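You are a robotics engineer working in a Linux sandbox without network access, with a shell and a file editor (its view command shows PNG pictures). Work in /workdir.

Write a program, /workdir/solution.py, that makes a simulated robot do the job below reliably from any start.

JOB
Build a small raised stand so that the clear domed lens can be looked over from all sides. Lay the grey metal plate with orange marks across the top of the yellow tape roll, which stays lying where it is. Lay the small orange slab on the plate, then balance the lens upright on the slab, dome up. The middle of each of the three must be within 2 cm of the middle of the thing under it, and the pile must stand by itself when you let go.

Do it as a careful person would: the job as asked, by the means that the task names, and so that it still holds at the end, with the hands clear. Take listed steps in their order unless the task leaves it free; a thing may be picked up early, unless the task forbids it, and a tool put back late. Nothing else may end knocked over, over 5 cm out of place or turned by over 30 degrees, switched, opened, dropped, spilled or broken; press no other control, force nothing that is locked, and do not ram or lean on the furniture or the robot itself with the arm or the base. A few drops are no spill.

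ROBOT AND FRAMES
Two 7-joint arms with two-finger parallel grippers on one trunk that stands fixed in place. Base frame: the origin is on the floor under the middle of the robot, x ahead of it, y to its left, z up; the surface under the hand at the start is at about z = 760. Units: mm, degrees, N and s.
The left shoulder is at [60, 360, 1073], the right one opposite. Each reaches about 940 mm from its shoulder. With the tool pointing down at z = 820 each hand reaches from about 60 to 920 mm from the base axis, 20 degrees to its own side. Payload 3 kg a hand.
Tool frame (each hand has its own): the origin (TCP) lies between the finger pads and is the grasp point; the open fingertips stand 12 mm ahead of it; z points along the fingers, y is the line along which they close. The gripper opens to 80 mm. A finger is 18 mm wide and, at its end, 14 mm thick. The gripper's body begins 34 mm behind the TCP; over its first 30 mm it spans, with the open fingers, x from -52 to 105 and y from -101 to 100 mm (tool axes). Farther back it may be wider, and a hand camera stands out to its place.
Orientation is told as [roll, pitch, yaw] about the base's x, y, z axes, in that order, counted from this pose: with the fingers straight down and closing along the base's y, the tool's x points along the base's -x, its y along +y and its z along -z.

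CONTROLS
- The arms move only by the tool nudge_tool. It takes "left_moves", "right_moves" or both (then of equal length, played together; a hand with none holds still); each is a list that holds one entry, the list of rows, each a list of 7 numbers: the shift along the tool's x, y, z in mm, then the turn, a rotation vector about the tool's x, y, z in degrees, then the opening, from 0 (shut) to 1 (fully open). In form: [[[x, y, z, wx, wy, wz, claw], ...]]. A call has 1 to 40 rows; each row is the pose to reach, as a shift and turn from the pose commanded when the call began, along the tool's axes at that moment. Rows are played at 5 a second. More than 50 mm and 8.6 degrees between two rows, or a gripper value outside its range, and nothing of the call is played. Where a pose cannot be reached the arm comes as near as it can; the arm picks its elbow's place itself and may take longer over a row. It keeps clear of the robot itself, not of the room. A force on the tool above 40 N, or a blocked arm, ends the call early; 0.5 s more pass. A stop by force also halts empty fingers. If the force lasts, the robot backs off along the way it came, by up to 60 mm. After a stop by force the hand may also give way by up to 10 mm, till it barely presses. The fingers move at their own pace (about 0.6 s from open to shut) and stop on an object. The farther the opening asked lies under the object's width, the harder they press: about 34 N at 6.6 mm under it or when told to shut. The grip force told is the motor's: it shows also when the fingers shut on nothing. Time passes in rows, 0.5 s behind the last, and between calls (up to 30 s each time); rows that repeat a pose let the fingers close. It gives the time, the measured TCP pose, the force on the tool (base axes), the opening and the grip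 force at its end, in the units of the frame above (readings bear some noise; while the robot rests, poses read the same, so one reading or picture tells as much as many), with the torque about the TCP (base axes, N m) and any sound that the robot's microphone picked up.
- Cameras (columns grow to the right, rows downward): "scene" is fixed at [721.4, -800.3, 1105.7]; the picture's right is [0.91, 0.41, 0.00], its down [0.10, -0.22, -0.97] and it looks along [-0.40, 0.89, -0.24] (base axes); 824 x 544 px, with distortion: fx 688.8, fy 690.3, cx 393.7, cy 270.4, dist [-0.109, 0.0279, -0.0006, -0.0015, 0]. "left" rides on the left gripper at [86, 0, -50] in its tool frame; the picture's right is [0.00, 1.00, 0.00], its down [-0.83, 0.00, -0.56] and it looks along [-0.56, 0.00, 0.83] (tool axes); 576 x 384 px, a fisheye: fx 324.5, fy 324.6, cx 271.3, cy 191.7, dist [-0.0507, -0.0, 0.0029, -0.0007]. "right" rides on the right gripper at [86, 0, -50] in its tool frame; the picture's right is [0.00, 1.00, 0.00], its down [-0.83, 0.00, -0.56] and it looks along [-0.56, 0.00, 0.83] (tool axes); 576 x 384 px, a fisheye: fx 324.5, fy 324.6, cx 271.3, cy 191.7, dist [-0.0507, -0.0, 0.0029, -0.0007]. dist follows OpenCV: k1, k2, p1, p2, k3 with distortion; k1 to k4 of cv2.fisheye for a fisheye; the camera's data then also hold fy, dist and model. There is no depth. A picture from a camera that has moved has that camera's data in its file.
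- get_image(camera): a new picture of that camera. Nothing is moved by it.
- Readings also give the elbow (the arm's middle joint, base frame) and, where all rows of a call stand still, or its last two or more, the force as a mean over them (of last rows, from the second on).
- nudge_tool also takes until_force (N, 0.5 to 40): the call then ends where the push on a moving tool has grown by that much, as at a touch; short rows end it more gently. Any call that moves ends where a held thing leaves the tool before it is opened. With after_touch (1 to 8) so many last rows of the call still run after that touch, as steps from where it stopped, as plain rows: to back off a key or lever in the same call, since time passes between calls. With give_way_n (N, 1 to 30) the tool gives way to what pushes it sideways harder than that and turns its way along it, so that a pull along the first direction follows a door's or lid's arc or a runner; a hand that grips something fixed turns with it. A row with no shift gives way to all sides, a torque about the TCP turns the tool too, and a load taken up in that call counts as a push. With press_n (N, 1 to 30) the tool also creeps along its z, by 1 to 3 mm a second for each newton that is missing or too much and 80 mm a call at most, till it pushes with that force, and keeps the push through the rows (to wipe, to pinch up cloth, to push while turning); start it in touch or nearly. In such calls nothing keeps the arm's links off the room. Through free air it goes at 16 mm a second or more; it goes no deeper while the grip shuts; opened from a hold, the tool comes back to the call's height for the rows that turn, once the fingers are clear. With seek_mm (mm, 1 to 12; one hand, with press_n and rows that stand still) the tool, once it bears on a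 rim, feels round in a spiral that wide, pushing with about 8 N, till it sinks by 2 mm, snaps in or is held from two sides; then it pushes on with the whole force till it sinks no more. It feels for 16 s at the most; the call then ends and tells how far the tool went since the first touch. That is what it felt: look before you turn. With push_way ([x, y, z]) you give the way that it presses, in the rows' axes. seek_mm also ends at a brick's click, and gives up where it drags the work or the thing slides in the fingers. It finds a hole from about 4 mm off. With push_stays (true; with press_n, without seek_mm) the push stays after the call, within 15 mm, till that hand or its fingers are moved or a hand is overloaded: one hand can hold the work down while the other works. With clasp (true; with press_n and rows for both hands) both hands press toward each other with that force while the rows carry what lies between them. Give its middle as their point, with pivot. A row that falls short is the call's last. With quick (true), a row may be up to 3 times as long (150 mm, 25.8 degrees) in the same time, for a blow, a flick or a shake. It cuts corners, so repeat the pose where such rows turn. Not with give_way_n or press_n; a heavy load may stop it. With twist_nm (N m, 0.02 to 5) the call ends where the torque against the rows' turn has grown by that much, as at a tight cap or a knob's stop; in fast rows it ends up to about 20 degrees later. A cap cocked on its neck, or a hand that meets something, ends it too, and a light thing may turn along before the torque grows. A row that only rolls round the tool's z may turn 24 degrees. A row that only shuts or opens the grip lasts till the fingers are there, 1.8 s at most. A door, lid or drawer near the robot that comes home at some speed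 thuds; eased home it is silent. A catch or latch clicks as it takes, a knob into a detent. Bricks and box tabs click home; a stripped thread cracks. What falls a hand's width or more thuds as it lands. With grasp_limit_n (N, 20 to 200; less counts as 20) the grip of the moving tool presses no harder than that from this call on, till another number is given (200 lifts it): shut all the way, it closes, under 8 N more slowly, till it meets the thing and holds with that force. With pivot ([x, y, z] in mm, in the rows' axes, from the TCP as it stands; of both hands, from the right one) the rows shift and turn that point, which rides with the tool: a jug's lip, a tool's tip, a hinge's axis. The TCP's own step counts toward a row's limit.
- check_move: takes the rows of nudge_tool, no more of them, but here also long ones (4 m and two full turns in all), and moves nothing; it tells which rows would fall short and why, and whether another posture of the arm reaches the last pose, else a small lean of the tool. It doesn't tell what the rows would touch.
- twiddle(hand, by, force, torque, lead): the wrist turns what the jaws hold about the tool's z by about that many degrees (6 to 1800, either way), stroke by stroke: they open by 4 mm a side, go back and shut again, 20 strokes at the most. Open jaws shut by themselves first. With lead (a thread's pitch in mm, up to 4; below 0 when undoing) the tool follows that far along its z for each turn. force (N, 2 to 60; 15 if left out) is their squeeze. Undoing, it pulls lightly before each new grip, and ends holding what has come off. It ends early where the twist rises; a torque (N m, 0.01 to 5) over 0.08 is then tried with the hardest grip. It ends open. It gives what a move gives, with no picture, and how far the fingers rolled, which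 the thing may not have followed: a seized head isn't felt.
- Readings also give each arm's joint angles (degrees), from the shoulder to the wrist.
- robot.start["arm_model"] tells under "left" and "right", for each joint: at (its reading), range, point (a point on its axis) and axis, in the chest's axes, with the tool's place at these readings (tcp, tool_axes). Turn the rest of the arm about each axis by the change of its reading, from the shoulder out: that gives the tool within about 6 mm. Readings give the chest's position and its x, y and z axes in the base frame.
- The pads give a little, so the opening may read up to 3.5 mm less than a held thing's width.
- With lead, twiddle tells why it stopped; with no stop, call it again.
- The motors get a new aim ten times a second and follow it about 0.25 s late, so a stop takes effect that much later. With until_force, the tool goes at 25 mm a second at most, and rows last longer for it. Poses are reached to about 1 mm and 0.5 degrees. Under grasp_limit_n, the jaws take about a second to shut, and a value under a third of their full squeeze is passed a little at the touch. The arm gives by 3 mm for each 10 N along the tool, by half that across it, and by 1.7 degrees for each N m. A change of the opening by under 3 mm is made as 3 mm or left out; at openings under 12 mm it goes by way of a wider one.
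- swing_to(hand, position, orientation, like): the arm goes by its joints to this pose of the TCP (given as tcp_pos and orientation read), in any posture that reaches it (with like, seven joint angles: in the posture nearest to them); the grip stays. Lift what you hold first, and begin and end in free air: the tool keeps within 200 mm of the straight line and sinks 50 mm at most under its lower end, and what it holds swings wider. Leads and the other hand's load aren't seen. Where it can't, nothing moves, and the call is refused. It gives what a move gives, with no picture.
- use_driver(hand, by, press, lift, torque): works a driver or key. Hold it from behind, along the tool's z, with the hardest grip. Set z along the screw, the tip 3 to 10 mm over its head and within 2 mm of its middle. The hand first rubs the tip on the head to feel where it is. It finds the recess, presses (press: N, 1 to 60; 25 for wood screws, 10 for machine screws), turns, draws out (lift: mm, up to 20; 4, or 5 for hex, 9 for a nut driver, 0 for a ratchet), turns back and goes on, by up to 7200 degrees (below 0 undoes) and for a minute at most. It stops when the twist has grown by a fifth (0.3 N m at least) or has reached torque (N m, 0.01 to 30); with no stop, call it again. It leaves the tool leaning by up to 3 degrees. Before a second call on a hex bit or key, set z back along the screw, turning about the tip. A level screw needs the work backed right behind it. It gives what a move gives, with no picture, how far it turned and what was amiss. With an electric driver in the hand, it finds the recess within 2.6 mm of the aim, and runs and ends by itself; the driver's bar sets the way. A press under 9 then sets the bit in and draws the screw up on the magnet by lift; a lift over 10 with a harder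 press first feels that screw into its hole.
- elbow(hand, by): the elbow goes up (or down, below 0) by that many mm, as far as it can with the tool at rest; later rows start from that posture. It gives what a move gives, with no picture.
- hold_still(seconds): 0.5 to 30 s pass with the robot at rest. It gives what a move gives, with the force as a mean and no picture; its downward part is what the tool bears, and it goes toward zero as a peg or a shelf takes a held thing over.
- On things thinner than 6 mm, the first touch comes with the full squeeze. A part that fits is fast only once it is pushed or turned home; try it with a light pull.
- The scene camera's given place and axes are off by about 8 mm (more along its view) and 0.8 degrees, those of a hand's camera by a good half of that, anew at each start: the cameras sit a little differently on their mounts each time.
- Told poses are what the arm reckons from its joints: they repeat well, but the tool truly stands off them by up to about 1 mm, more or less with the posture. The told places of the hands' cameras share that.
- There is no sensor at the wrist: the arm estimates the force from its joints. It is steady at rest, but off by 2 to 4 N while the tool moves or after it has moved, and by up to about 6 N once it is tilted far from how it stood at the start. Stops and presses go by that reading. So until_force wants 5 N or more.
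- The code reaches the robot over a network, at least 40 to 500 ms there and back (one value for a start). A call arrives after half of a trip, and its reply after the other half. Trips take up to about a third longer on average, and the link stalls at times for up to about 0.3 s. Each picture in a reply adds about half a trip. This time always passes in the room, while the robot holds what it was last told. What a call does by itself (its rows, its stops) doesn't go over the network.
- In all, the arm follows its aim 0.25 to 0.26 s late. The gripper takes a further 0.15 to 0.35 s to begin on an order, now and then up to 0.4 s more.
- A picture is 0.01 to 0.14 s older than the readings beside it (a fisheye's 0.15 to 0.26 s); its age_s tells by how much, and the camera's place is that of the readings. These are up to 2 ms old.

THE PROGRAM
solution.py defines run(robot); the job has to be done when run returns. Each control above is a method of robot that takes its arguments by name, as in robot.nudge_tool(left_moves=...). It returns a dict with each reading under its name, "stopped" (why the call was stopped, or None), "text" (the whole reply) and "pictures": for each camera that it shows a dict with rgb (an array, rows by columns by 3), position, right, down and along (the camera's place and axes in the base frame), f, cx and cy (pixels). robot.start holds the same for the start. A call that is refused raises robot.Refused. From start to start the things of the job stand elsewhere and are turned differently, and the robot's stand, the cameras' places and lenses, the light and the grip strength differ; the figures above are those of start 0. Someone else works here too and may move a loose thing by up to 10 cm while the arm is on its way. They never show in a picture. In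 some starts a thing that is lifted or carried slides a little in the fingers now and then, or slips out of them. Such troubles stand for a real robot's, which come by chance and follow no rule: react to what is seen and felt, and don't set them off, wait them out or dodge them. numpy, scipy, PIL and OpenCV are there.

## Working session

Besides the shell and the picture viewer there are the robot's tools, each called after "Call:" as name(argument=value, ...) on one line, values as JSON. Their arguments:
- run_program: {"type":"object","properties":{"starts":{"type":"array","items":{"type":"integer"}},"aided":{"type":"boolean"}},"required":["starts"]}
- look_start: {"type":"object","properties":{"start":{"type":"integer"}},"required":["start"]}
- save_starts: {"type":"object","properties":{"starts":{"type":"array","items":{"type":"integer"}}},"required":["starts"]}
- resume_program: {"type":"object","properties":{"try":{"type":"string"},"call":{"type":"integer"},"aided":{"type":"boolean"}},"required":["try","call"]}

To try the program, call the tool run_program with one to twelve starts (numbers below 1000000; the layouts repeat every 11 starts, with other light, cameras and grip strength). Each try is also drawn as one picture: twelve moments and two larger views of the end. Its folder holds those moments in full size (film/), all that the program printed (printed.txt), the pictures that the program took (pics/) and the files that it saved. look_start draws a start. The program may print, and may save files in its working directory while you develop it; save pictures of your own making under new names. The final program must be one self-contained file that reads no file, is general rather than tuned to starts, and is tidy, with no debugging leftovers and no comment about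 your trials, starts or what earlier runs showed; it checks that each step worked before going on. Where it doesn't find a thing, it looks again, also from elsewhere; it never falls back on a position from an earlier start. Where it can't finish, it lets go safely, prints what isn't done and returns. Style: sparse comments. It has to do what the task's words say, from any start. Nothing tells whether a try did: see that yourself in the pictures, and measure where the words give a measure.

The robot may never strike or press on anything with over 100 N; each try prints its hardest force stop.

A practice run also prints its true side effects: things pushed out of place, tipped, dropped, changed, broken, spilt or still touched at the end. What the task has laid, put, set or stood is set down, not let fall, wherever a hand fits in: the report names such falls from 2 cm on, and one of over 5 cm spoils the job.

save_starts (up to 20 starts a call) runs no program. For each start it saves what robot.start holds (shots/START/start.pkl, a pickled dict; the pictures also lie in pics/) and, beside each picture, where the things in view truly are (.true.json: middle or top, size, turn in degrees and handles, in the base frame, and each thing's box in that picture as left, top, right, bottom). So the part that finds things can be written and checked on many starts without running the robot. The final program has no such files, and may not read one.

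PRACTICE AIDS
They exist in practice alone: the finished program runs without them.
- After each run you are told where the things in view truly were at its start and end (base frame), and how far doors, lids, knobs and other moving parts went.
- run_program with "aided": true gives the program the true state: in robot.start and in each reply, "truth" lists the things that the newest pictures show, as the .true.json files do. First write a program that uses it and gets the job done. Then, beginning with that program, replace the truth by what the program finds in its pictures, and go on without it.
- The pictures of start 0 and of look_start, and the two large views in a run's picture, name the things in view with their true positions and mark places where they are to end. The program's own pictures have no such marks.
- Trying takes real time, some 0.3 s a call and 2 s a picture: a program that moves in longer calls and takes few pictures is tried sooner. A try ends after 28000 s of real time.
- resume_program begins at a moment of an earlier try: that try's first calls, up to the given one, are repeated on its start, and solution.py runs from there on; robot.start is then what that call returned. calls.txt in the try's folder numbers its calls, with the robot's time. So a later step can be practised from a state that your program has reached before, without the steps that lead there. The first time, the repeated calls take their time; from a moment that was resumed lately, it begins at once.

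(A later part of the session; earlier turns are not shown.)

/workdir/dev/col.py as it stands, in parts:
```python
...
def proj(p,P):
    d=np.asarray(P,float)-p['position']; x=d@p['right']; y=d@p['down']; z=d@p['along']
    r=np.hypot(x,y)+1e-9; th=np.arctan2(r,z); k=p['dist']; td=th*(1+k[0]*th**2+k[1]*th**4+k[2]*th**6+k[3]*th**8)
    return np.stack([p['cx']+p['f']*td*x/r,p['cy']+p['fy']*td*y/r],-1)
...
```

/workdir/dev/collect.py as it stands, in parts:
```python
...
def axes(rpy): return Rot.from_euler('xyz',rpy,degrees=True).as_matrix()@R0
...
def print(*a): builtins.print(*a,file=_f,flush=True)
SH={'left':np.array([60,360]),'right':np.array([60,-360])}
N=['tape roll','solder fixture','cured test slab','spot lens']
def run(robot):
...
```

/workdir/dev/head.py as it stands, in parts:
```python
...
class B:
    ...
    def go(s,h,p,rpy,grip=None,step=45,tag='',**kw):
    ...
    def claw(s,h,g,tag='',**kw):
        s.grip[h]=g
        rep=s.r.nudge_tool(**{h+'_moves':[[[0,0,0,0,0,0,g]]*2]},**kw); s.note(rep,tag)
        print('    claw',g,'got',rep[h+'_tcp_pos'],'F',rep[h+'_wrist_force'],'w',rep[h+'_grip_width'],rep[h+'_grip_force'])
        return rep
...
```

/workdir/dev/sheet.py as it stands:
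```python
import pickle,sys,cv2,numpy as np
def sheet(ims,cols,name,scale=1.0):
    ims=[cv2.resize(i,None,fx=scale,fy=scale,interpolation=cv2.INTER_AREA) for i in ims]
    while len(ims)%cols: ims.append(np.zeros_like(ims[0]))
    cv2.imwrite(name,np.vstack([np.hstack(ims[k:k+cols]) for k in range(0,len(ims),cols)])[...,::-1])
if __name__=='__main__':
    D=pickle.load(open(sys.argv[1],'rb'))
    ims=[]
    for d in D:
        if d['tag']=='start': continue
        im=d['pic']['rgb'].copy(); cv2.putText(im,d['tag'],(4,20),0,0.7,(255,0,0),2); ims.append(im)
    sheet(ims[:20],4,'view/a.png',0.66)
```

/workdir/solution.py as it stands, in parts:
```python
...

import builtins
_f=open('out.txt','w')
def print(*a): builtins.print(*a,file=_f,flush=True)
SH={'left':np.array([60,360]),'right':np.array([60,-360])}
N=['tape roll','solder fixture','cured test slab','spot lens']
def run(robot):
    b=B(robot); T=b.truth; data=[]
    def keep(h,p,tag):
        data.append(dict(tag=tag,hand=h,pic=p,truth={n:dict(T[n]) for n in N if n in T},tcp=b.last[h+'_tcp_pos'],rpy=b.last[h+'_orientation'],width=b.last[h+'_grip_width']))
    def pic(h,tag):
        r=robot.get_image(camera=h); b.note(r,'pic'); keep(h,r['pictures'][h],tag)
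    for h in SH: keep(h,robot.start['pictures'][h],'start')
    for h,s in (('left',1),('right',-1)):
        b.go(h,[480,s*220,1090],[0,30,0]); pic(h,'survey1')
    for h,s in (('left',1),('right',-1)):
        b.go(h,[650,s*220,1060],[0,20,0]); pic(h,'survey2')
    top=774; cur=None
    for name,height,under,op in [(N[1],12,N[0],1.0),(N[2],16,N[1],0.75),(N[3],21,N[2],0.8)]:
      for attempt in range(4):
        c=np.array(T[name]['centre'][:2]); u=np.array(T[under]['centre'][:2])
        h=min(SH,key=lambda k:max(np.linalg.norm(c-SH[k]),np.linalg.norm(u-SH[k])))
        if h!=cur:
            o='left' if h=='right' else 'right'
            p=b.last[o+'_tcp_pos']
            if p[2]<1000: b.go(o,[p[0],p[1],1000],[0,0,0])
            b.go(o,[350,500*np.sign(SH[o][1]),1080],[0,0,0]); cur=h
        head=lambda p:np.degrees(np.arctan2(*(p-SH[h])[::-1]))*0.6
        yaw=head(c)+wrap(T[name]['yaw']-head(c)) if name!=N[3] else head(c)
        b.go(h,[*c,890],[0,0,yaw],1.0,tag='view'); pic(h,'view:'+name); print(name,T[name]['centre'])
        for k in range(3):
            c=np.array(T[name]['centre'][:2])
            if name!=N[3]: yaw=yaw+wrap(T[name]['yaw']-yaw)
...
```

View /workdir/view/a.png

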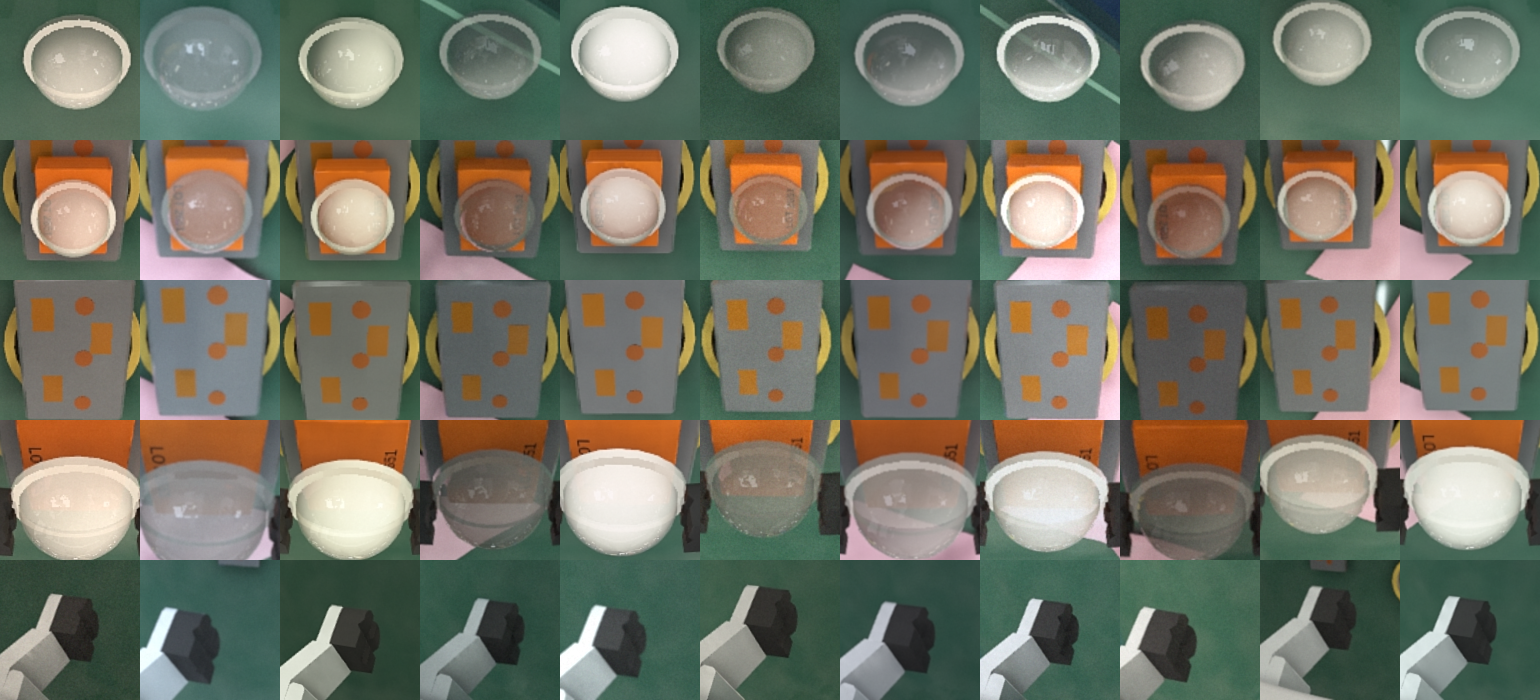

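```bash
cd /workdir; cat > dev/vis.py <<'E'
from dataclasses import dataclass, replace

import cv2
import numpy as np
from scipy.spatial.transform import Rotation

BENCH = 760.0
TIP = 12.0
DOWN = np.diag([-1.0, 1.0, -1.0])
PAD = np.array([0.0, 5.0, 0.0])


def tool_axes(rpy):
    return Rotation.from_euler("xyz", rpy, degrees=True).as_matrix() @ DOWN


def wrap(angle, period=360.0):
    return (angle + period / 2) % period - period / 2


def heading(angle):
    return np.array([np.cos(np.radians(angle)), np.sin(np.radians(angle))])


def ramp(value, low, high):
    return np.clip((value - low) / (high - low), 0, 1)


def box(xs, ys, zs):
    return np.array([[x, y, z] for x in xs for y in ys for z in zs], float)


def rings(*levels):
    return np.array([[*(r * heading(a)), z] for r, z in levels for a in range(0, 360, 10)])


@dataclass(eq=False)
class Shape:
    name: str
    points: np.ndarray
    colour: str
    size: tuple
    round: bool = False

    @property
    def height(self):
        return self.size[2]


DOME = rings((21, 0), (21, 2.5), *[(18 * c, 3 + 18 * s) for c, s in map(heading, range(0, 90, 12))])
ROLL = Shape("tape roll", rings((38, 0), (38, 14)), "yellow", (76, 76, 14), True)
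PLATE = Shape("plate", np.vstack([box((-45, 45), (-30, 30), (1, 10)), box((-43, 43), (-28, 28), (0, 12))]),
              "pale", (90, 60, 12))
SLAB = Shape("slab", box((-25, 25), (-18, 18), (0, 16)), "orange", (50, 36, 16))
LENS = Shape("lens", DOME, "pale", (42, 42, 21), True)


@dataclass
class Seen:
    """A thing's pose (pos: the middle of its underside) and how well a picture bears it out."""
    shape: Shape
    pos: np.ndarray
    yaw: float = 0.0
    lean: tuple = (0.0, 0.0)
    score: float = 0.0
    visible: float = 0.0

    @property
    def xy(self):
        return self.pos[:2]

    @property
    def top(self):
        return self.pos[2] + self.shape.height

    def carry(self, points):
        turn = Rotation.from_rotvec([*self.lean, 0], degrees=True) * Rotation.from_euler("z", self.yaw, degrees=True)
        return turn.apply(points) + self.pos

    def points(self):
        return self.carry(self.shape.points)


class View:
    """A hand camera's picture with its colour maps."""

    def __init__(self, picture, tcp, axes, opening, mount=np.zeros(3)):
        self.picture, self.tcp, self.axes, self.opening = picture, np.array(tcp, float), axes, opening
        self.origin = picture["position"] + axes @ mount
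        self.frame = np.array([picture["right"], picture["down"], picture["along"]])
        rgb = cv2.GaussianBlur(picture["rgb"].astype(np.float32), (0, 0), 0.7)
        self.free = cv2.erode((rgb.max(2) > 6).astype(np.uint8), np.ones((3, 3), np.uint8))
        for side in (-1, 1):
            y = side * (opening / 2 + np.array([-2, 15, 8, 36]))
            self.hide(self.from_tool(box((-10, 11), y[:2], (-13, 14))))
            self.hide(self.from_tool(np.vstack([box((-11, 11), y[:2], (-8,)), box((-12, 12), y[2:], (-36,))])))
        self.rgb = rgb = rgb / self.cast(rgb)
        hue, _, value = cv2.split(cv2.cvtColor(rgb, cv2.COLOR_RGB2HSV))
        sat = (value - rgb.min(2)) / (value + 6)
        self.sat, self.hue, self.value = sat, hue, value
        self.maps = {
            "orange": ramp(sat, 0.4, 0.7) * ramp(hue, 4, 10) * ramp(hue, 44, 32),
            "yellow": ramp(sat, 0.22, 0.42) * ramp(hue, 35, 42) * ramp(hue, 85, 62),
            "pale": -1.25 * np.log(np.maximum(sat, 0.05) + 0.06),
            "green": ramp(sat, 0.1, 0.18) * ramp(hue, 95, 115) * ramp(hue, 200, 180),
        }

    def from_tool(self, points):
        return self.tcp + points @ self.axes.T

    def cast(self, rgb):
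        """The light's colour, from the white knuckles of the fingers."""
        y = self.opening / 2 + np.linspace(12, 20, 5)
        white = self.sample(rgb, self.from_tool(box((9,), np.r_[y, -y], np.linspace(-24, -16, 5)))[None])[0]
        white = white[(white.max(1) < 250) & (white.min(1) > 0.7 * white.max(1)) & (white.min(1) > 50)]
        if len(white) < 5:
            return np.ones(3, np.float32)
        return np.median(white / white.mean(1, keepdims=True), axis=0)

    def project(self, points):
        p = self.picture
        local = (points - self.origin) @ self.frame.T
        radius = np.hypot(local[..., 0], local[..., 1]) + 1e-9
        angle = np.arctan2(radius, local[..., 2])
        bent = np.minimum(angle, 1.4)
        scale = angle * (1 + sum(k * bent ** (2 * i + 2) for i, k in enumerate(p["dist"]))) / radius
        return np.stack([p["cx"] + p["f"] * scale * local[..., 0], p["cy"] + p["fy"] * scale * local[..., 1]], -1)

    def sample(self, image, points):
        return cv2.remap(image.astype(np.float32, copy=False), self.project(points).astype(np.float32), None,
                         cv2.INTER_LINEAR)

    def hide(self, points, free=None):
        i, j = np.triu_indices(len(points), 1) if len(points) < 20 else (0, 0)
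        pixels = self.project(np.vstack([points, (points[i] + points[j]) / 2]))
        cv2.fillConvexPoly(self.free if free is None else free, cv2.convexHull(np.round(pixels).astype(np.int32)), 0)

    def outline(self, seen, count=72):
        """Points along the thing's silhouette, and their outward directions in the level plane."""
        points = seen.points()
        depth = self.origin[2] - points[:, 2]
        flat = (points[:, :2] - self.origin[:2]) / depth[:, None]
        order = cv2.convexHull((flat * 500).astype(np.float32), returnPoints=False).ravel()
        order = np.r_[order, order[0]]
        edges = np.diff(flat[order], axis=0)
        lengths = np.linalg.norm(edges, axis=1) + 1e-9
        run = np.r_[0, np.cumsum(lengths)]
        at = (np.arange(count) + 0.5) / count * run[-1]
        edge = np.searchsorted(run, at) - 1
        normals = edges[edge] @ [[0, -1], [1, 0]] / lengths[edge, None]
        return np.stack([np.interp(at, run, column) for column in points[order].T], 1), normals

    def fit(self, guess, reach=10.0, behind=(), z_play=0.3, lean_play=0.01):
        """Draws the thing's outline to the colour edges near it; `behind` lists what may cover it."""
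        free = self.free.copy()
        for other in behind:
            self.hide(other.carry(other.shape.points * [1.06, 1.06, 1]), free)
        free = free.astype(np.float32)
        colour = self.maps[guess.shape.colour]
        pixel = np.linalg.norm(guess.pos - self.origin) / self.picture["f"]
        step, near = max(0.25, pixel / 2), max(1.3, 1.3 * pixel)
        stiffness = 1 / np.array([30, 30, z_play, 0.01 if guess.shape.round else 30, lean_play, lean_play])
        moved, seen = np.zeros(6), guess
        spans = [reach, reach, *np.geomspace(reach, 1.5 * near, 4), near]
        for k, span in enumerate(spans):
            points, normals = self.outline(seen)
            n = int(np.ceil(span / step))
            offsets = np.arange(-n - 4, n + 5) * step
            probes = points[:, None] + offsets[:, None] * np.c_[normals, np.zeros(len(normals))][:, None]
            kernel = np.array([[1, 1, 1, 0, 0, 0, -1, -1, -1]], np.float32) / 3
            clear = cv2.erode(self.sample(free, probes), np.ones((1, 9), np.uint8))[:, 4:-4] > 0.9
            drop = cv2.filter2D(self.sample(colour, probes), -1, kernel)[:, 4:-4] * clear
            offsets = offsets[4:-4]
            best = np.argmax(drop * np.exp(-0.5 * (offsets / span) ** 2), axis=1)
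            strength, gap, shown = ramp(drop[np.arange(len(best)), best], 0.15, 0.45), offsets[best], clear[:, n]
            if k == len(spans) - 1 or np.count_nonzero(strength) < 8:
                break
            arm = points[:, :2] - seen.xy
            rise = (normals * (points[:, :2] - self.origin[:2])).sum(1) / (self.origin[2] - points[:, 2])
            spin = arm[:, 0] * normals[:, 1] - arm[:, 1] * normals[:, 0]
            slope = np.c_[normals, rise, np.radians(np.c_[spin, rise * arm[:, 1], -rise * arm[:, 0]])]
            change = np.zeros(6)
            for _ in range(3):
                weight = strength / (1 + ((gap - slope @ change) / (0.3 * span)) ** 2) / 3
                change = np.linalg.solve(slope.T * weight @ slope + np.diag(stiffness ** 2),
                                         slope.T * weight @ gap - stiffness ** 2 * moved)
            moved += change
            seen = replace(guess, pos=guess.pos + moved[:3], yaw=guess.yaw + moved[3], lean=guess.lean + moved[4:])
        agree = strength * (np.abs(gap) < near)
        return replace(seen, score=agree[shown].sum() / max(shown.sum(), 12), visible=shown.mean())
E
cat > dev/common.py <<'E'
import sys,pickle,glob,json,numpy as np,cv2
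sys.path.insert(0,'/workdir/dev')
NAMES={'tape roll':'ROLL','solder fixture':'PLATE','cured test slab':'SLAB','spot lens':'LENS'}
def load(pat='runs/005_start*/data.pkl'):
    return {f.split('/')[-2]:pickle.load(open(f,'rb')) for f in sorted(glob.glob('/workdir/'+pat))}
def true_seen(V,o):
    sh=getattr(V,NAMES[o['name']]); c=np.array(o['centre'],float); c[2]=o['foot_top_z'][0]
    return V.Seen(sh,c,o['yaw'])
def view(V,d,mount=np.zeros(3)): return V.View(d['pic'],d['tcp'],V.tool_axes(d['rpy']),d['width'],mount)
def draw(v,seens,cols=None,mask=True):
    im=np.clip(v.rgb,0,255).astype(np.uint8).copy()
    if mask: im[v.free==0]=im[v.free==0]//2+np.array([60,0,60],np.uint8)
    for k,s in enumerate(seens):
        for u in v.project(v.outline(s)[0]): cv2.circle(im,tuple(np.round(u).astype(int)),1,(cols[k] if cols else (255,0,0)),-1)
    return im
E
cat > dev/calib.py <<'E'
from common import *
import vis as V
from scipy.optimize import least_squares
from scipy.spatial.transform import Rotation
from dataclasses import replace
out={}
for run,D in load().items():
    for h in ('left','right'):
        obs=[]
        for d in D:
            if d['hand']!=h or d['tag'].split(':')[0] not in('start','survey1','survey2','view','pre','lost'): continue
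            v=view(V,d)
            for n,o in d['truth'].items():
                t=true_seen(V,o)
                if t.pos[2]>762 or (n=='tape roll' and d['truth']['solder fixture']['centre'][2]>770): continue
                s=v.fit(t,12,z_play=8)
                if s.score>0.85 and s.visible>0.9:
                    P,N=v.outline(s,24); obs.append((v,t,v.project(P),n))
        if len(obs)<7: continue
        def res(x):
            r=[]
            for v,t,uv,n in obs:
                o0,f0=v.origin,v.frame
                v.origin=o0+v.axes@x[:3]; v.frame=Rotation.from_rotvec(x[3:],degrees=True).as_matrix()@f0
                q=v.project(v.outline(t,90)[0]); 
                i=np.argmin(np.linalg.norm(uv[:,None]-q[None],axis=2),1); e=q[(i+1)%90]-q[i-1]; e/=np.linalg.norm(e,axis=1)[:,None]
                d=uv-q[i]; r.append((d[:,0]*e[:,1]-d[:,1]*e[:,0])*min(1,np.linalg.norm(t.pos-o0)/200)*(0.3 if n=='tape roll' else 1))
                v.origin,v.frame=o0,f0
            return np.r_[np.concatenate(r),x[:3]/5,x[3:]/0.3]
        f=least_squares(res,np.full(6,0.01),diff_step=None,x_scale=[1,1,1,.2,.2,.2],loss='soft_l1',jac=lambda x:np.array([(res(x+e)-res(x-e))/2/e.sum() for e in np.diag([.2,.2,.2,.04,.04,.04])]).T,max_nfev=12)
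        print(run,h,len(obs),np.round(f.x,2),'rms',np.round(np.sqrt(np.mean(f.fun**2)),2)); out[run,h]=f.x
pickle.dump(out,open('dev/calib.pkl','wb'))
E
time python3 dev/calib.py
```

```text
005_start22 left 14 [ 0.49 -0.17  3.9  -0.05  0.35 -0.05] rms 0.71
005_start23 right 20 [-5.83  2.75 10.26  0.44 -0.06  0.15] rms 0.7
005_start24 left 7 [ 6.99  0.9   2.09  0.8  -0.63  0.01] rms 0.62
005_start24 right 18 [ 3.65  1.28  1.23 -0.07  0.45  0.09] rms 0.68
005_start25 right 24 [ 4.32 -0.86 -3.74 -0.19 -0.09  0.14] rms 0.53
005_start26 left 15 [-0.43  2.01  1.94  0.45 -0.22  0.11] rms 0.77
005_start26 right 7 [-2.69  3.81  0.64 -0.5  -0.39 -0.35] rms 0.81
005_start27 left 16 [  9.07   3.45 -12.11   0.31   0.24   0.4 ] rms 0.58
005_start28 right 18 [0.5  1.46 4.   0.44 0.18 0.2 ] rms 0.83
005_start29 right 16 [ 5.28  2.88 -2.68  0.35  0.67  0.09] rms 0.83
005_start30 left 13 [ 5.72 -1.25  1.06 -0.23 -0.53 -0.46] rms 0.45
005_start31 right 19 [  4.78   3.64 -10.08   0.27  -0.07  -0.18] rms 0.56
005_start32 left 8 [ 6.21  1.67 -0.87  0.7  -0.98  0.18] rms 1.08
005_start32 right 19 [ 2.36  1.25 -0.49  0.51 -0.19 -0.08] rms 0.72
real	0m11.579s
user	0m11.231s
sys	0m0.446s
```

```bash
cd /workdir; cat > dev/pad.py <<'E'
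from common import *
import vis as V
from scipy.spatial.transform import Rotation
C=pickle.load(open('dev/calib.pkl','rb')); R=load()
tiles=[]
for X in (9,):
  for sel in (lambda w:w>79, lambda w:w<70):
    acc=[]
    for (run,h),x in C.items():
        ds=[d for d in R[run] if d['hand']==h]
        if len(ds)<10: continue
        for d in ds:
            if not sel(d['width']) or d['tag'][:4] in('shut','hove'): continue
            v=view(V,d,x[:3]); v.frame=Rotation.from_rotvec(x[3:],degrees=True).as_matrix()@v.frame
            y,z=np.meshgrid(np.arange(-10,50,0.125),np.arange(20,-50,-0.125))
            for s in(-1,1):
                P=v.from_tool(np.stack([0*y+X,s*(y+d['width']/2),z],-1)); acc.append(v.sample(v.rgb,P))
    im=np.clip(np.mean(acc,0)*1.3,0,255).astype(np.uint8)
    for a in range(-10,50,10): im[::4,(a+10)*8]=(255,0,0); cv2.putText(im,str(a),((a+10)*8+2,12),0,0.45,(255,255,0),1)
    for a in range(10,-50,-10): im[(20-a)*8,::4]=(255,0,0); cv2.putText(im,str(a),(2,(20-a)*8-2),0,0.45,(255,255,0),1)
    tiles.append(im)
cv2.imwrite('view/a.png',np.hstack(tiles)[...,::-1])
E
python3 dev/pad.py
```

```text
(no output)
```

View /workdir/view/a.png

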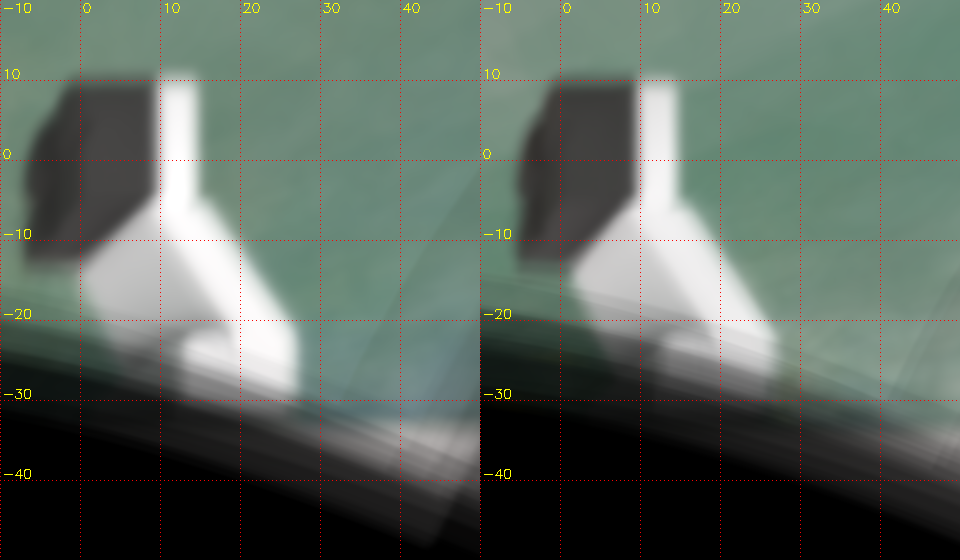

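```bash
cd /workdir; python3 - <<'E'
s=open('dev/vis.py').read()
s=s.replace("PAD = np.array([0.0, 5.0, 0.0])\n","""
# A finger as the hand camera sees it, on the tool plane x = 9: (distance out from the pad's face, z).
PAD = np.array([(-1.5, 10.5), (9.5, 10.5), (9.5, -4), (0, -13.5), (-7, -13.5), (-7, -1)])
KNUCKLE = np.array([(9.5, 10.5), (14.5, 10.5), (14.5, -4), (27, -21), (27, -31), (7, -31), (0, -13.5), (9.5, -4)])
""")
a=s.index("            y = side * (opening"); b=s.index("        self.rgb = rgb")
s=s[:a]+"""            for part in (PAD, KNUCKLE):
                self.hide(self.on_finger(side, part + 2 * np.sign(part - part.mean(0))))
"""+s[b:]
a=s.index("    def from_tool"); b=s.index("        white = white[")
s=s[:a]+'''    def on_finger(self, side, spots):
        y = side * (self.opening / 2 + spots[..., 0])
        return self.tcp + np.stack([np.full_like(y, 9), y, spots[..., 1]], -1) @ self.axes.T

    def cast(self, rgb):
        """The light's colour, from the white knuckles."""
        spots = grid(np.arange(6.0, 17), np.arange(-19.0, -9))
        white = np.vstack([self.sample(rgb, self.on_finger(side, spots)).reshape(-1, 3) for side in (-1, 1)])
'''+s[b:]
s=s.replace("def rings(",'''def grid(xs, ys):
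    return np.stack(np.meshgrid(xs, ys), -1)


def rings(''')
s=s.replace("    def outline(self",'''    def mount_error(self):
        """Where the camera truly sits, relative to its assumed place (tool axes), judged by the open fingers."""
        step, play, corner = 0.25, 22, np.array([-12, -20])
        template = np.full((144, 168), 0.35, np.float32)
        for part, level in ((KNUCKLE, 1), (PAD, 0)):
            cv2.fillPoly(template, [np.round((part - corner) / step).astype(np.int32)], level)
        spots = corner - play + step * grid(*[np.arange(n + 2 * play / step) for n in template.shape[::-1]])
        across, pulls, match = [], [], 1.0
        for side in (-1, 1):
            patch = self.sample(np.log(self.value + 10), self.on_finger(side, spots), cv2.BORDER_REPLICATE)
            _, peak, _, at = cv2.minMaxLoc(cv2.matchTemplate(patch, template, cv2.TM_CCOEFF_NORMED))
            true = self.on_finger(side, np.array([7.0, -2.0]))
            seeming = self.on_finger(side, np.array([7.0, -2.0]) + np.array(at) * step - play)
            ray = (seeming - self.origin) / np.linalg.norm(seeming - self.origin)
            across.append(np.eye(3) - np.outer(ray, ray))
            pulls.append(across[-1] @ (true - self.origin))
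            match = min(match, peak)
        return self.axes.T @ np.linalg.solve(sum(across), sum(pulls)), match

    def outline(self''')
s=s.replace('''    def sample(self, image, points):
        return cv2.remap(image.astype(np.float32, copy=False), self.project(points).astype(np.float32), None,
                         cv2.INTER_LINEAR)''','''    def sample(self, image, points, border=cv2.BORDER_CONSTANT):
        pixels = self.project(points).astype(np.float32)
        return cv2.remap(image.astype(np.float32, copy=False), pixels, None, cv2.INTER_LINEAR, borderMode=border)''')
open('dev/vis.py','w').write(s)
E
cat > dev/tcal.py <<'E'
from common import *
import vis as V, time
from collections import defaultdict
C=pickle.load(open('dev/calib.pkl','rb')); R=load(); M={}
E=defaultdict(list)
for run,D in R.items():
    for h in('left','right'):
        ms=[];q=[]
        for d in D:
            if d['hand']==h and d['tag'] in('start','survey1','survey2'):
                m=np.zeros(3)
                for k in range(2):
                    e,p=view(V,d,m).mount_error(); m=m+e
                ms.append(m); q.append(p)
        M[run,h]=m=np.median(ms,0)
        if (run,h) in C: print(run[-2:],h[0],np.round(m,1),'spread',np.round(np.ptp(ms,axis=0),1),np.round(q,2),'vs',np.round(m-C[run,h][:3],1))
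    for d in D:
        t=d['tag'].split(':')
        if t[0] in('view','pre','shut','done'):
            v=view(V,d,M[run,d['hand']]); tr=true_seen(V,d['truth'][t[1]]); s=v.fit(tr,8)
            E[d['tag']].append([*(v.axes.T@(s.pos-tr.pos))[:2],V.wrap(s.yaw-tr.yaw),s.score,s.visible])
for k,e in E.items(): e=np.array(e); print(f'{k:24s}',np.round(e.mean(0),2),'sd',np.round(e.std(0)[:3],2),'max',np.round(np.abs(e).max(0)[:3],1),'minscore',np.round(e[:,3].min(),2))
pickle.dump(M,open('dev/mounts.pkl','wb'))
E
time python3 dev/tcal.py
```

```text
22 l [ 0.2 -1.4  3. ] spread [1.  0.4 1.2] [0.87 0.74 0.85] vs [-0.3 -1.2 -0.9]
23 r [-5.6  2.6  9.8] spread [0.6 0.8 1. ] [0.74 0.85 0.84] vs [ 0.2 -0.2 -0.5]
24 l [3.  0.9 3.3] spread [1.1 0.7 0.8] [0.86 0.68 0.88] vs [-4.   0.   1.2]
24 r [3.9 0.4 0.5] spread [0.4 0.3 0.1] [0.88 0.83 0.88] vs [ 0.2 -0.9 -0.8]
25 r [ 4.8 -0.6 -3.4] spread [0.5 0.4 0.7] [0.82 0.86 0.9 ] vs [0.5 0.2 0.4]
26 l [-0.   3.3  2.7] spread [1.2 0.4 1. ] [0.78 0.57 0.82] vs [0.4 1.2 0.8]
26 r [-1.6  2.7  4.6] spread [0.2 0.8 0. ] [0.78 0.77 0.84] vs [ 1.1 -1.1  4. ]
27 l [  9.9   3.1 -12. ] spread [0.2 0.3 1.6] [0.83 0.7  0.85] vs [ 0.9 -0.3  0.1]
28 r [-0.4  0.5  2.7] spread [0.6 0.7 0.4] [0.92 0.79 0.82] vs [-0.9 -1.  -1.3]
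29 r [ 4.4  1.2 -2.7] spread [0.5 0.6 0.9] [0.84 0.59 0.84] vs [-0.9 -1.6 -0. ]
30 l [ 4.6 -0.   1.6] spread [0.9 0.8 0.3] [0.75 0.68 0.85] vs [-1.1  1.2  0.5]
31 r [ 5.3  4.5 -9.5] spread [0.3 0.3 1.4] [0.62 0.8  0.83] vs [0.6 0.9 0.6]
32 l [4.5 3.6 0.2] spread [0.4 0.5 0.8] [0.9  0.64 0.88] vs [-1.7  1.9  1.1]
32 r [ 1.5  1.6 -1.7] spread [0.6 0.6 0.3] [0.91 0.75 0.85] vs [-0.9  0.3 -1.2]
view:solder fixture      [ 0.3   0.14 -0.05  0.98  1.  ] sd [1.16 0.63 0.25] max [2.3 1.2 0.6] minscore 0.89
pre:solder fixture       [ 0.15 -0.2  -0.22  0.95  0.97] sd [1.27 3.25 0.42] max [ 2.6 10.7  1.3] minscore 0.32
shut:solder fixture      [ 0.33  0.12 -0.09  0.96  0.62] sd [1.16 0.48 0.48] max [2.8 0.9 0.9] minscore 0.8
done:solder fixture      [ 0.72 -0.16 -0.18  0.99  1.  ] sd [1.46 0.43 0.37] max [3.2 1.  0.8] minscore 0.97
view:cured test slab     [0.68 0.04 0.03 1.   1.  ] sd [1.57 0.65 0.36] max [3.2 1.  0.7] minscore 0.99
pre:cured test slab      [ 0.83  0.08 -0.03  1.    1.  ] sd [1.64 0.5  0.46] max [4.1 1.1 0.8] minscore 0.98
shut:cured test slab     [0.24 0.02 0.19 0.76 0.42] sd [1.17 0.96 1.28] max [2.3 1.7 3.7] minscore 0.38
done:cured test slab     [ 1.34 -0.01 -0.04  0.91  1.  ] sd [1.52 0.37 0.3 ] max [4.2 0.8 0.6] minscore 0.85
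view:spot lens           [0.66 0.11 0.   0.98 1.  ] sd [1.32 0.66 0.  ] max [2.5 1.4 0. ] minscore 0.88
pre:spot lens            [ 0.75 -0.03  0.    1.    1.  ] sd [1.24 0.54 0.  ] max [2.5 1.  0. ] minscore 1.0
shut:spot lens           [ 0.9   0.26 -0.    0.99  0.49] sd [1.16 0.63 0.  ] max [3.1 1.3 0. ] minscore 0.91
done:spot lens           [ 0.33 -0.14  0.    0.53  1.  ] sd [1.36 0.91 0.  ] max [3.2 1.9 0. ] minscore 0.42
real	0m9.768s
user	0m9.429s
sys	0m0.745s
```

```bash
cd /workdir; cat >> dev/vis.py <<'E'

    def look_of(self, seen, behind=()):
        """From 0 to 1: whether the colours inside the outline are the thing's own."""
        shape = seen.shape
        if shape is ROLL:
            spots = rings((35, 14))
        elif shape.round:
            spots = rings((5, 10), (10, 10), (14, 10))
        else:
            spots = box(*[np.linspace(-0.42, 0.42, 12) * side for side in shape.size[:2]], (shape.height,))
        spots = seen.carry(spots)[None]
        shown = self.sample(self.uncovered(behind), spots) > 0.9
        if shown.sum() < 5:
            return 1.0
        share = {name: self.sample(self.maps[name], spots)[shown].mean() for name in self.maps}
        if shape is PLATE:
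            return ramp(share["grey"] + share["orange"], 0.5, 0.8) * ramp(share["grey"], 0.2, 0.5) * \
                (0.7 + 0.3 * ramp(share["orange"], 0, 0.03))
        if shape.round and shape is not ROLL:
            return ramp(share["green"] + share["orange"] + share["yellow"], 0.7, 0.3)
        return ramp(share[shape.colour], 0.2, 0.6)

    def search(self, shape, z, middle, radius, behind=(), tries=4):
        """Fits of the shape, standing at height z, to the likeliest spots within a square; the best first."""
        cell = 3.0
        span = np.arange(-radius - 72, radius + 73, cell)
        spots = np.dstack([middle + grid(span, span), np.full((len(span),) * 2, z + 0.6 * shape.height)])
        shown = (self.sample(self.uncovered(behind), spots) > 0.9).astype(np.float32)
        colour = self.sample(self.maps[shape.colour], spots)
        if shape is PLATE:
            colour = np.clip(self.sample(self.maps["grey"] + self.maps["orange"], spots), 0, 1)
        distance = np.linalg.norm(grid(*[np.arange(-24, 25) * cell] * 2), axis=2)

        def mean(inner, outer):
            kernel = ((distance >= inner) & (distance <= outer)).astype(np.float32)
            cover = cv2.filter2D(shown, -1, kernel / kernel.sum())
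            return cv2.filter2D(colour * shown, -1, kernel / kernel.sum()) / (cover + 0.01), cover

        long, short = shape.size[0] / 2, shape.size[1] / 2
        inside, cover = mean(31, 39) if shape is ROLL else mean(0, 0.9 * short)
        merit = (inside - mean(short + 5, long + 15)[0]) * (cover > 0.4)
        merit *= np.abs(spots[..., :2] - middle).max(2) <= radius
        peaks = np.argwhere((merit == cv2.dilate(merit, np.ones((11, 11), np.uint8))) & (merit > 0.15))
        found = []
        for row, column in sorted(peaks, key=lambda peak: -merit[tuple(peak)])[:tries]:
            start = np.array([*spots[row, column, :2], z])
            fits = [self.fit(Seen(shape, start, yaw), 12, behind) for yaw in ([0] if shape.round else range(0, 180, 30))]
            found.append(self.fit(max(fits, key=lambda seen: seen.score), 5, behind))
        return sorted(found, key=lambda seen: -seen.score)
E
python3 - <<'E'
s=open('/workdir/dev/vis.py').read()
s=s.replace('''        free = self.free.copy()
        for other in behind:
            self.hide(other.carry(other.shape.points * [1.06, 1.06, 1]), free)
        free = free.astype(np.float32)
''','''        free = self.uncovered(behind)
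''')
s=s.replace('''    def mount_error(''','''    def uncovered(self, things):
        free = self.free.copy()
        for thing in things:
            self.hide(thing.carry(thing.shape.points * [1.06, 1.06, 1]), free)
        return free.astype(np.float32)

    def mount_error(''')
s=s.replace('''            "green": ramp''','''            "grey": ramp(sat, 0.22, 0.13),
            "green": ramp''')
s=s.replace("return replace(seen, score=agree[shown].sum() / max(shown.sum(), 12), visible=shown.mean())","score = agree[shown].sum() / max(shown.sum(), 12) * self.look_of(seen, behind)\n        return replace(seen, score=score, visible=shown.mean())")
open('/workdir/dev/vis.py','w').write(s)
E
cat > dev/tsearch.py <<'E'
from common import *
import vis as V, time
from collections import defaultdict
from sheet import sheet
M=pickle.load(open('dev/mounts.pkl','rb')); R=load()
T=defaultdict(list); F=defaultdict(list); miss=[]; t0=time.time(); n=0
for run,D in R.items():
    for d in D:
        tag=d['tag'].split(':')[0]
        if tag not in('start','survey1','survey2','view','lost'): continue
        v=view(V,d,M[run,d['hand']])
        for name,o in d['truth'].items():
            tr=true_seen(V,o)
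            if tr.pos[2]>763 or (name=='tape roll' and d['truth']['solder fixture']['centre'][2]>770): continue
            fs=v.search(tr.shape,760.,np.array([550,0]),450,tries=6 if name=='spot lens' else 3); n+=1
            vis=v.fit(tr,2).visible; hit=False
            for s in fs:
                if np.linalg.norm(s.xy-tr.xy)<12 and (tr.shape.round or abs(V.wrap(s.yaw-tr.yaw,180))<10):
                    if not hit and vis>0.9: T[name].append((s.score,run,d['tag'],v,s))
                    hit=True
                elif s.visible>0.6: F[name].append((s.score,run,d['tag'],v,s))
            if vis>0.9 and not hit: miss.append((name,run,d['tag'],v,tr))
print('time per search',(time.time()-t0)/n)
ims=[]
def crop(v,s,txt):
    im=draw(v,[s]); u=v.project(s.pos); r=max(30,60*324/np.linalg.norm(s.pos-v.origin))
    im=cv2.warpAffine(im,np.array([[70/r,0,70-u[0]*70/r],[0,70/r,70-u[1]*70/r]]),(140,140)); cv2.putText(im,txt,(2,12),0,0.4,(255,255,0),1); return im
for name in NAMES:
    a=sorted(T[name],key=lambda x:x[0]); b=sorted(F[name],key=lambda x:-x[0])
    print(name,len(a),'true low',[round(x[0],2) for x in a[:8]],'false high',[round(x[0],2) for x in b[:8]])
    row=[crop(x[3],x[4],f'T{x[0]:.2f} {x[1][-2:]} {x[2][:7]}') for x in a[:5]]+[crop(x[3],x[4],f'F{x[0]:.2f} {x[1][-2:]} {x[2][:7]}') for x in b[:5]]
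    ims+=row+[np.zeros((140,140,3),np.uint8)]*(10-len(row))
print('miss',[(m[0],m[1][-2:],m[2]) for m in miss])
ims+=[crop(m[3],m[4],'miss '+m[1][-2:]) for m in miss[:10]]
sheet(ims,10,'view/a.png')
E
time python3 dev/tsearch.py 2>&1 | sed 's/np.float64(\([0-9.]*\))/\1/g'
```

```text
time per search 0.10259957052256963
tape roll 46 true low [0.4, 0.46, 0.46, 0.49, 0.51, 0.51, 0.51, 0.53] false high [0.51, 0.49, 0.47, 0.45, 0.32, 0.31, 0.3, 0.3]
solder fixture 3 true low [1.0, 1.0, 1.0] false high [0.63, 0.59, 0.51, 0.46, 0.45, 0.44, 0.42, 0.41]
cured test slab 57 true low [0.94, 0.97, 0.98, 0.99, 0.99, 0.99, 0.99, 0.99] false high [0.01, 0.01, 0.01, 0.0, 0.0, 0.0, 0.0, 0.0]
spot lens 67 true low [0.8, 0.88, 0.89, 0.91, 0.94, 0.95, 0.97, 0.98] false high [1.0, 1.0, 0.8, 0.8, 0.79, 0.79, 0.78, 0.75]
miss [('solder fixture', '22', 'survey1'), ('solder fixture', '22', 'survey1'), ('solder fixture', '22', 'view:solder fixture'), ('solder fixture', '23', 'start'), ('solder fixture', '23', 'survey1'), ('solder fixture', '23', 'survey2'), ('solder fixture', '23', 'view:solder fixture'), ('solder fixture', '24', 'survey1'), ('solder fixture', '24', 'view:solder fixture'), ('solder fixture', '25', 'survey1'), ('solder fixture', '25', 'survey1'), ('solder fixture', '25', 'view:solder fixture'), ('solder fixture', '25', 'view:solder fixture'), ('solder fixture', '26', 'survey1'), ('spot lens', '26', 'survey2'), ('solder fixture', '26', 'view:solder fixture'), ('solder fixture', '27', 'survey1'), ('solder fixture', '27', 'survey1'), ('solder fixture', '27', 'view:solder fixture'), ('solder fixture', '28', 'survey1'), ('solder fixture', '28', 'survey1'), ('solder fixture', '28', 'view:solder fixture'), ('solder fixture', '29', 'survey1'), ('solder fixture', '29', 'survey1'), ('solder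 fixture', '29', 'view:solder fixture'), ('solder fixture', '30', 'survey1'), ('solder fixture', '30', 'survey1'), ('solder fixture', '30', 'view:solder fixture'), ('solder fixture', '31', 'start'), ('solder fixture', '31', 'survey1'), ('solder fixture', '31', 'survey2'), ('solder fixture', '31', 'view:solder fixture'), ('solder fixture', '32', 'survey1'), ('solder fixture', '32', 'survey1')]
real	0m37.978s
user	0m35.528s
sys	0m3.088s
```

View /workdir/view/a.png

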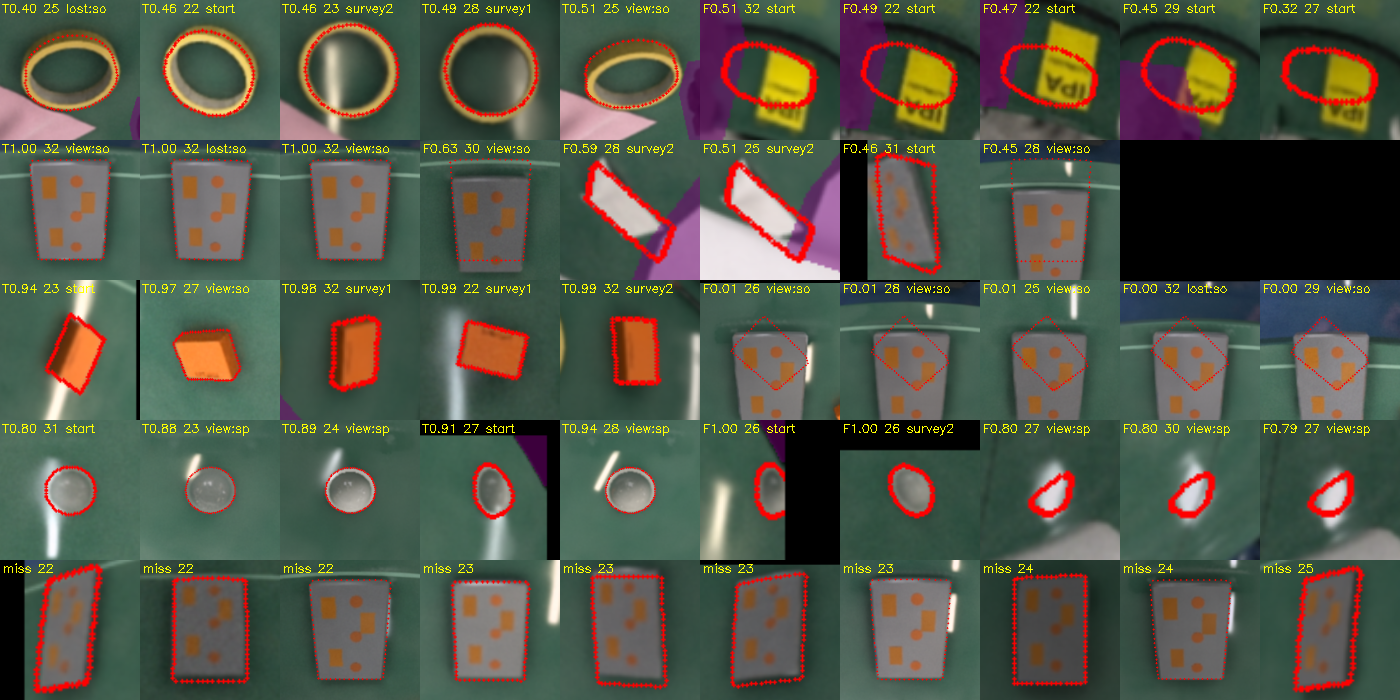

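```bash
cd /workdir; python3 - <<'E'
s=open('/workdir/dev/vis.py').read()
a=s.index("    def search(")
s=s[:a]+'''    def search(self, shape, z, middle, radius, behind=(), tries=4, **play):
        """Fits of the shape, standing at height z, to the likeliest spots within a square; the best first."""
        cell = 3.0
        span = np.arange(-radius - 72, radius + 73, cell)
        spots = np.dstack([middle + grid(span, span), np.full((len(span),) * 2, z + 0.6 * shape.height)])
        shown = (self.sample(self.uncovered(behind), spots) > 0.9).astype(np.float32)
        colour = self.maps["grey"] + self.maps["orange"] if shape is PLATE else self.maps[shape.colour]
        colour = self.sample(colour, spots) * shown

        def mean(region):
            kernel = (region / region.sum()).astype(np.float32)
            cover = cv2.filter2D(shown, -1, kernel)
            return cv2.filter2D(colour, -1, kernel) / (cover + 0.01), cover

        yaws, merits = [0] if shape.round else range(0, 180, 15), []
        for yaw in yaws:
            out = Seen(shape, np.zeros(3), yaw).distance(grid(*[np.arange(-24, 25) * cell] * 2))
            inside, cover = mean((out < -1) & (out > (-8 if shape is ROLL else -99)))
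            merits.append((inside - mean((out > 3) & (out < 14))[0]) * (cover > 0.4))
        steep = np.linalg.norm(spots[..., :2] - self.origin[:2], axis=2) < 1.6 * (self.origin[2] - z)
        merit = np.max(merits, axis=0) * steep * (np.abs(spots[..., :2] - middle).max(2) <= radius)
        peaks = np.argwhere((merit == cv2.dilate(merit, np.ones((11, 11), np.uint8))) & (merit > 0.15))
        found = []
        for row, column in sorted(peaks, key=lambda peak: -merit[tuple(peak)])[:tries]:
            yaw = yaws[np.argmax([m[row, column] for m in merits])]
            fits = [self.fit(Seen(shape, np.r_[spots[row, column, :2], z], yaw + turn), 12, behind, **play)
                    for turn in ([0] if shape.round else [0, 90, -35, 35])]
            found.append(self.fit(max(fits, key=lambda seen: seen.score), 5, behind, **play))
        return sorted(found, key=lambda seen: -seen.score)
'''
s=s.replace('''        return self.carry(self.shape.points)
''','''        return self.carry(self.shape.points)

    def distance(self, spots):
        """How far spots of the level plane lie outside the footprint (below 0: inside)."""
        offset, half = spots - self.xy, np.array(self.shape.size[:2]) / 2
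        if self.shape.round:
            return np.linalg.norm(offset, axis=-1) - half[0]
        beyond = np.abs(offset @ np.c_[heading(self.yaw), heading(self.yaw + 90)]) - half
        return np.linalg.norm(np.maximum(beyond, 0), axis=-1) + np.minimum(beyond.max(-1), 0)
''')
s=s.replace('rings((38, 0), (38, 14)), "yellow", (76, 76, 14)','rings((39.3, 0), (39.3, 14)), "yellow", (79, 79, 14)')
s=s.replace("near = max(0.25, pixel / 2), max(1.3, 1.3 * pixel)","near = max(0.25, pixel / 2), max(2.2 if guess.shape is ROLL else 1.5, 1.3 * pixel)")
s=s.replace("rings((35, 14))","rings((36, 14))")
open('/workdir/dev/vis.py','w').write(s)
head=open('dev/head.py').read()
open('dev/exp4.py','w').write(head+'''
import builtins
_f=open('out.txt','w')
def print(*a): builtins.print(*a,file=_f,flush=True)
def run(robot):
    b=B(robot); T=b.truth; h='right'; n='spot lens'; res=[]
    b.go('left',[400,500,1050],[0,0,0])
    x,y,_=T[n]['centre']
    b.go(h,[x,y,900],[0,0,0])
    spots=[np.array([430,-10.]),np.array([300,30.])]
    k0=int(robot.start['left_tcp_pos'][0]*10)
    for k in range(30):
        dz,f=[(0.2,200),(3.8,200),(3.8,20)][(k+k0)%3]
        for i in range(4):
            x,y,_=T[n]['centre']
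            b.go(h,[x,y,805],[0,0,0],0.8)
            if np.hypot(x-T[n]['centre'][0],y-T[n]['centre'][1])<2: break
        if T[n]['tilt']>20: res.append(('flipped',T[n])); break
        b.go(h,[x,y,778],[0,0,0],step=10)
        z=b.go(h,[x,y,765],[0,0,0],step=2,until_force=5)[h+'_tcp_pos'][2]
        b.go(h,[x,y,z+dz],[0,0,0])
        r=b.claw(h,0,grasp_limit_n=f); w0=r[h+'_grip_width']; d0=T[n]['centre'][2]-r[h+'_tcp_pos'][2]
        r=b.go(h,[x,y,z+40],[0,0,0],step=15); ph='lift'
        t=max(spots,key=lambda s:np.linalg.norm(s-[x,y]))
        if not r['stopped']: r=b.go(h,[*t,z+40],[0,0,0],step=15); ph='carry'
        lost=bool(r['stopped']) or r[h+'_grip_width']<20
        res.append((dz,f,w0,round(d0,1),'LOST '+ph if lost else (r[h+'_grip_width'],round(T[n]['centre'][2]-r[h+'_tcp_pos'][2],1),T[n]['tilt'])))
        if not lost: b.go(h,[*t,z+15],[0,0,0],step=15); b.go(h,[*t,z-3],[0,0,0],step=3,until_force=5)
        b.claw(h,0.8); p=b.last[h+'_tcp_pos']; b.go(h,[p[0],p[1],815],[0,0,0])
    pickle.dump(res,open('res.pkl','wb'))
''')
E
cp dev/exp4.py solution.py; python3 dev/tsearch.py 2>&1 | sed 's/np.float64(\([0-9.]*\))/\1/g'
```

```text
time per search 0.19983507051859817
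tape roll 46 true low [0.78, 0.85, 0.86, 0.92, 0.93, 0.94, 0.94, 0.95] false high [0.51, 0.5, 0.45, 0.3, 0.25, 0.25, 0.23, 0.23]
solder fixture 35 true low [0.72, 0.81, 0.86, 0.89, 0.91, 0.92, 0.92, 0.95] false high [0.79, 0.46, 0.45, 0.44, 0.44, 0.4, 0.39, 0.39]
cured test slab 57 true low [0.94, 0.97, 0.99, 0.99, 0.99, 0.99, 0.99, 0.99] false high [0.07, 0.04, 0.03, 0.03, 0.01, 0.01, 0.0, 0.0]
spot lens 66 true low [0.81, 0.88, 0.89, 0.91, 0.94, 0.95, 0.97, 0.98] false high [1.0, 1.0, 0.79, 0.73, 0.72, 0.72, 0.72, 0.72]
miss [('spot lens', '22', 'view:solder fixture'), ('spot lens', '26', 'survey2'), ('solder fixture', '32', 'survey1')]
```

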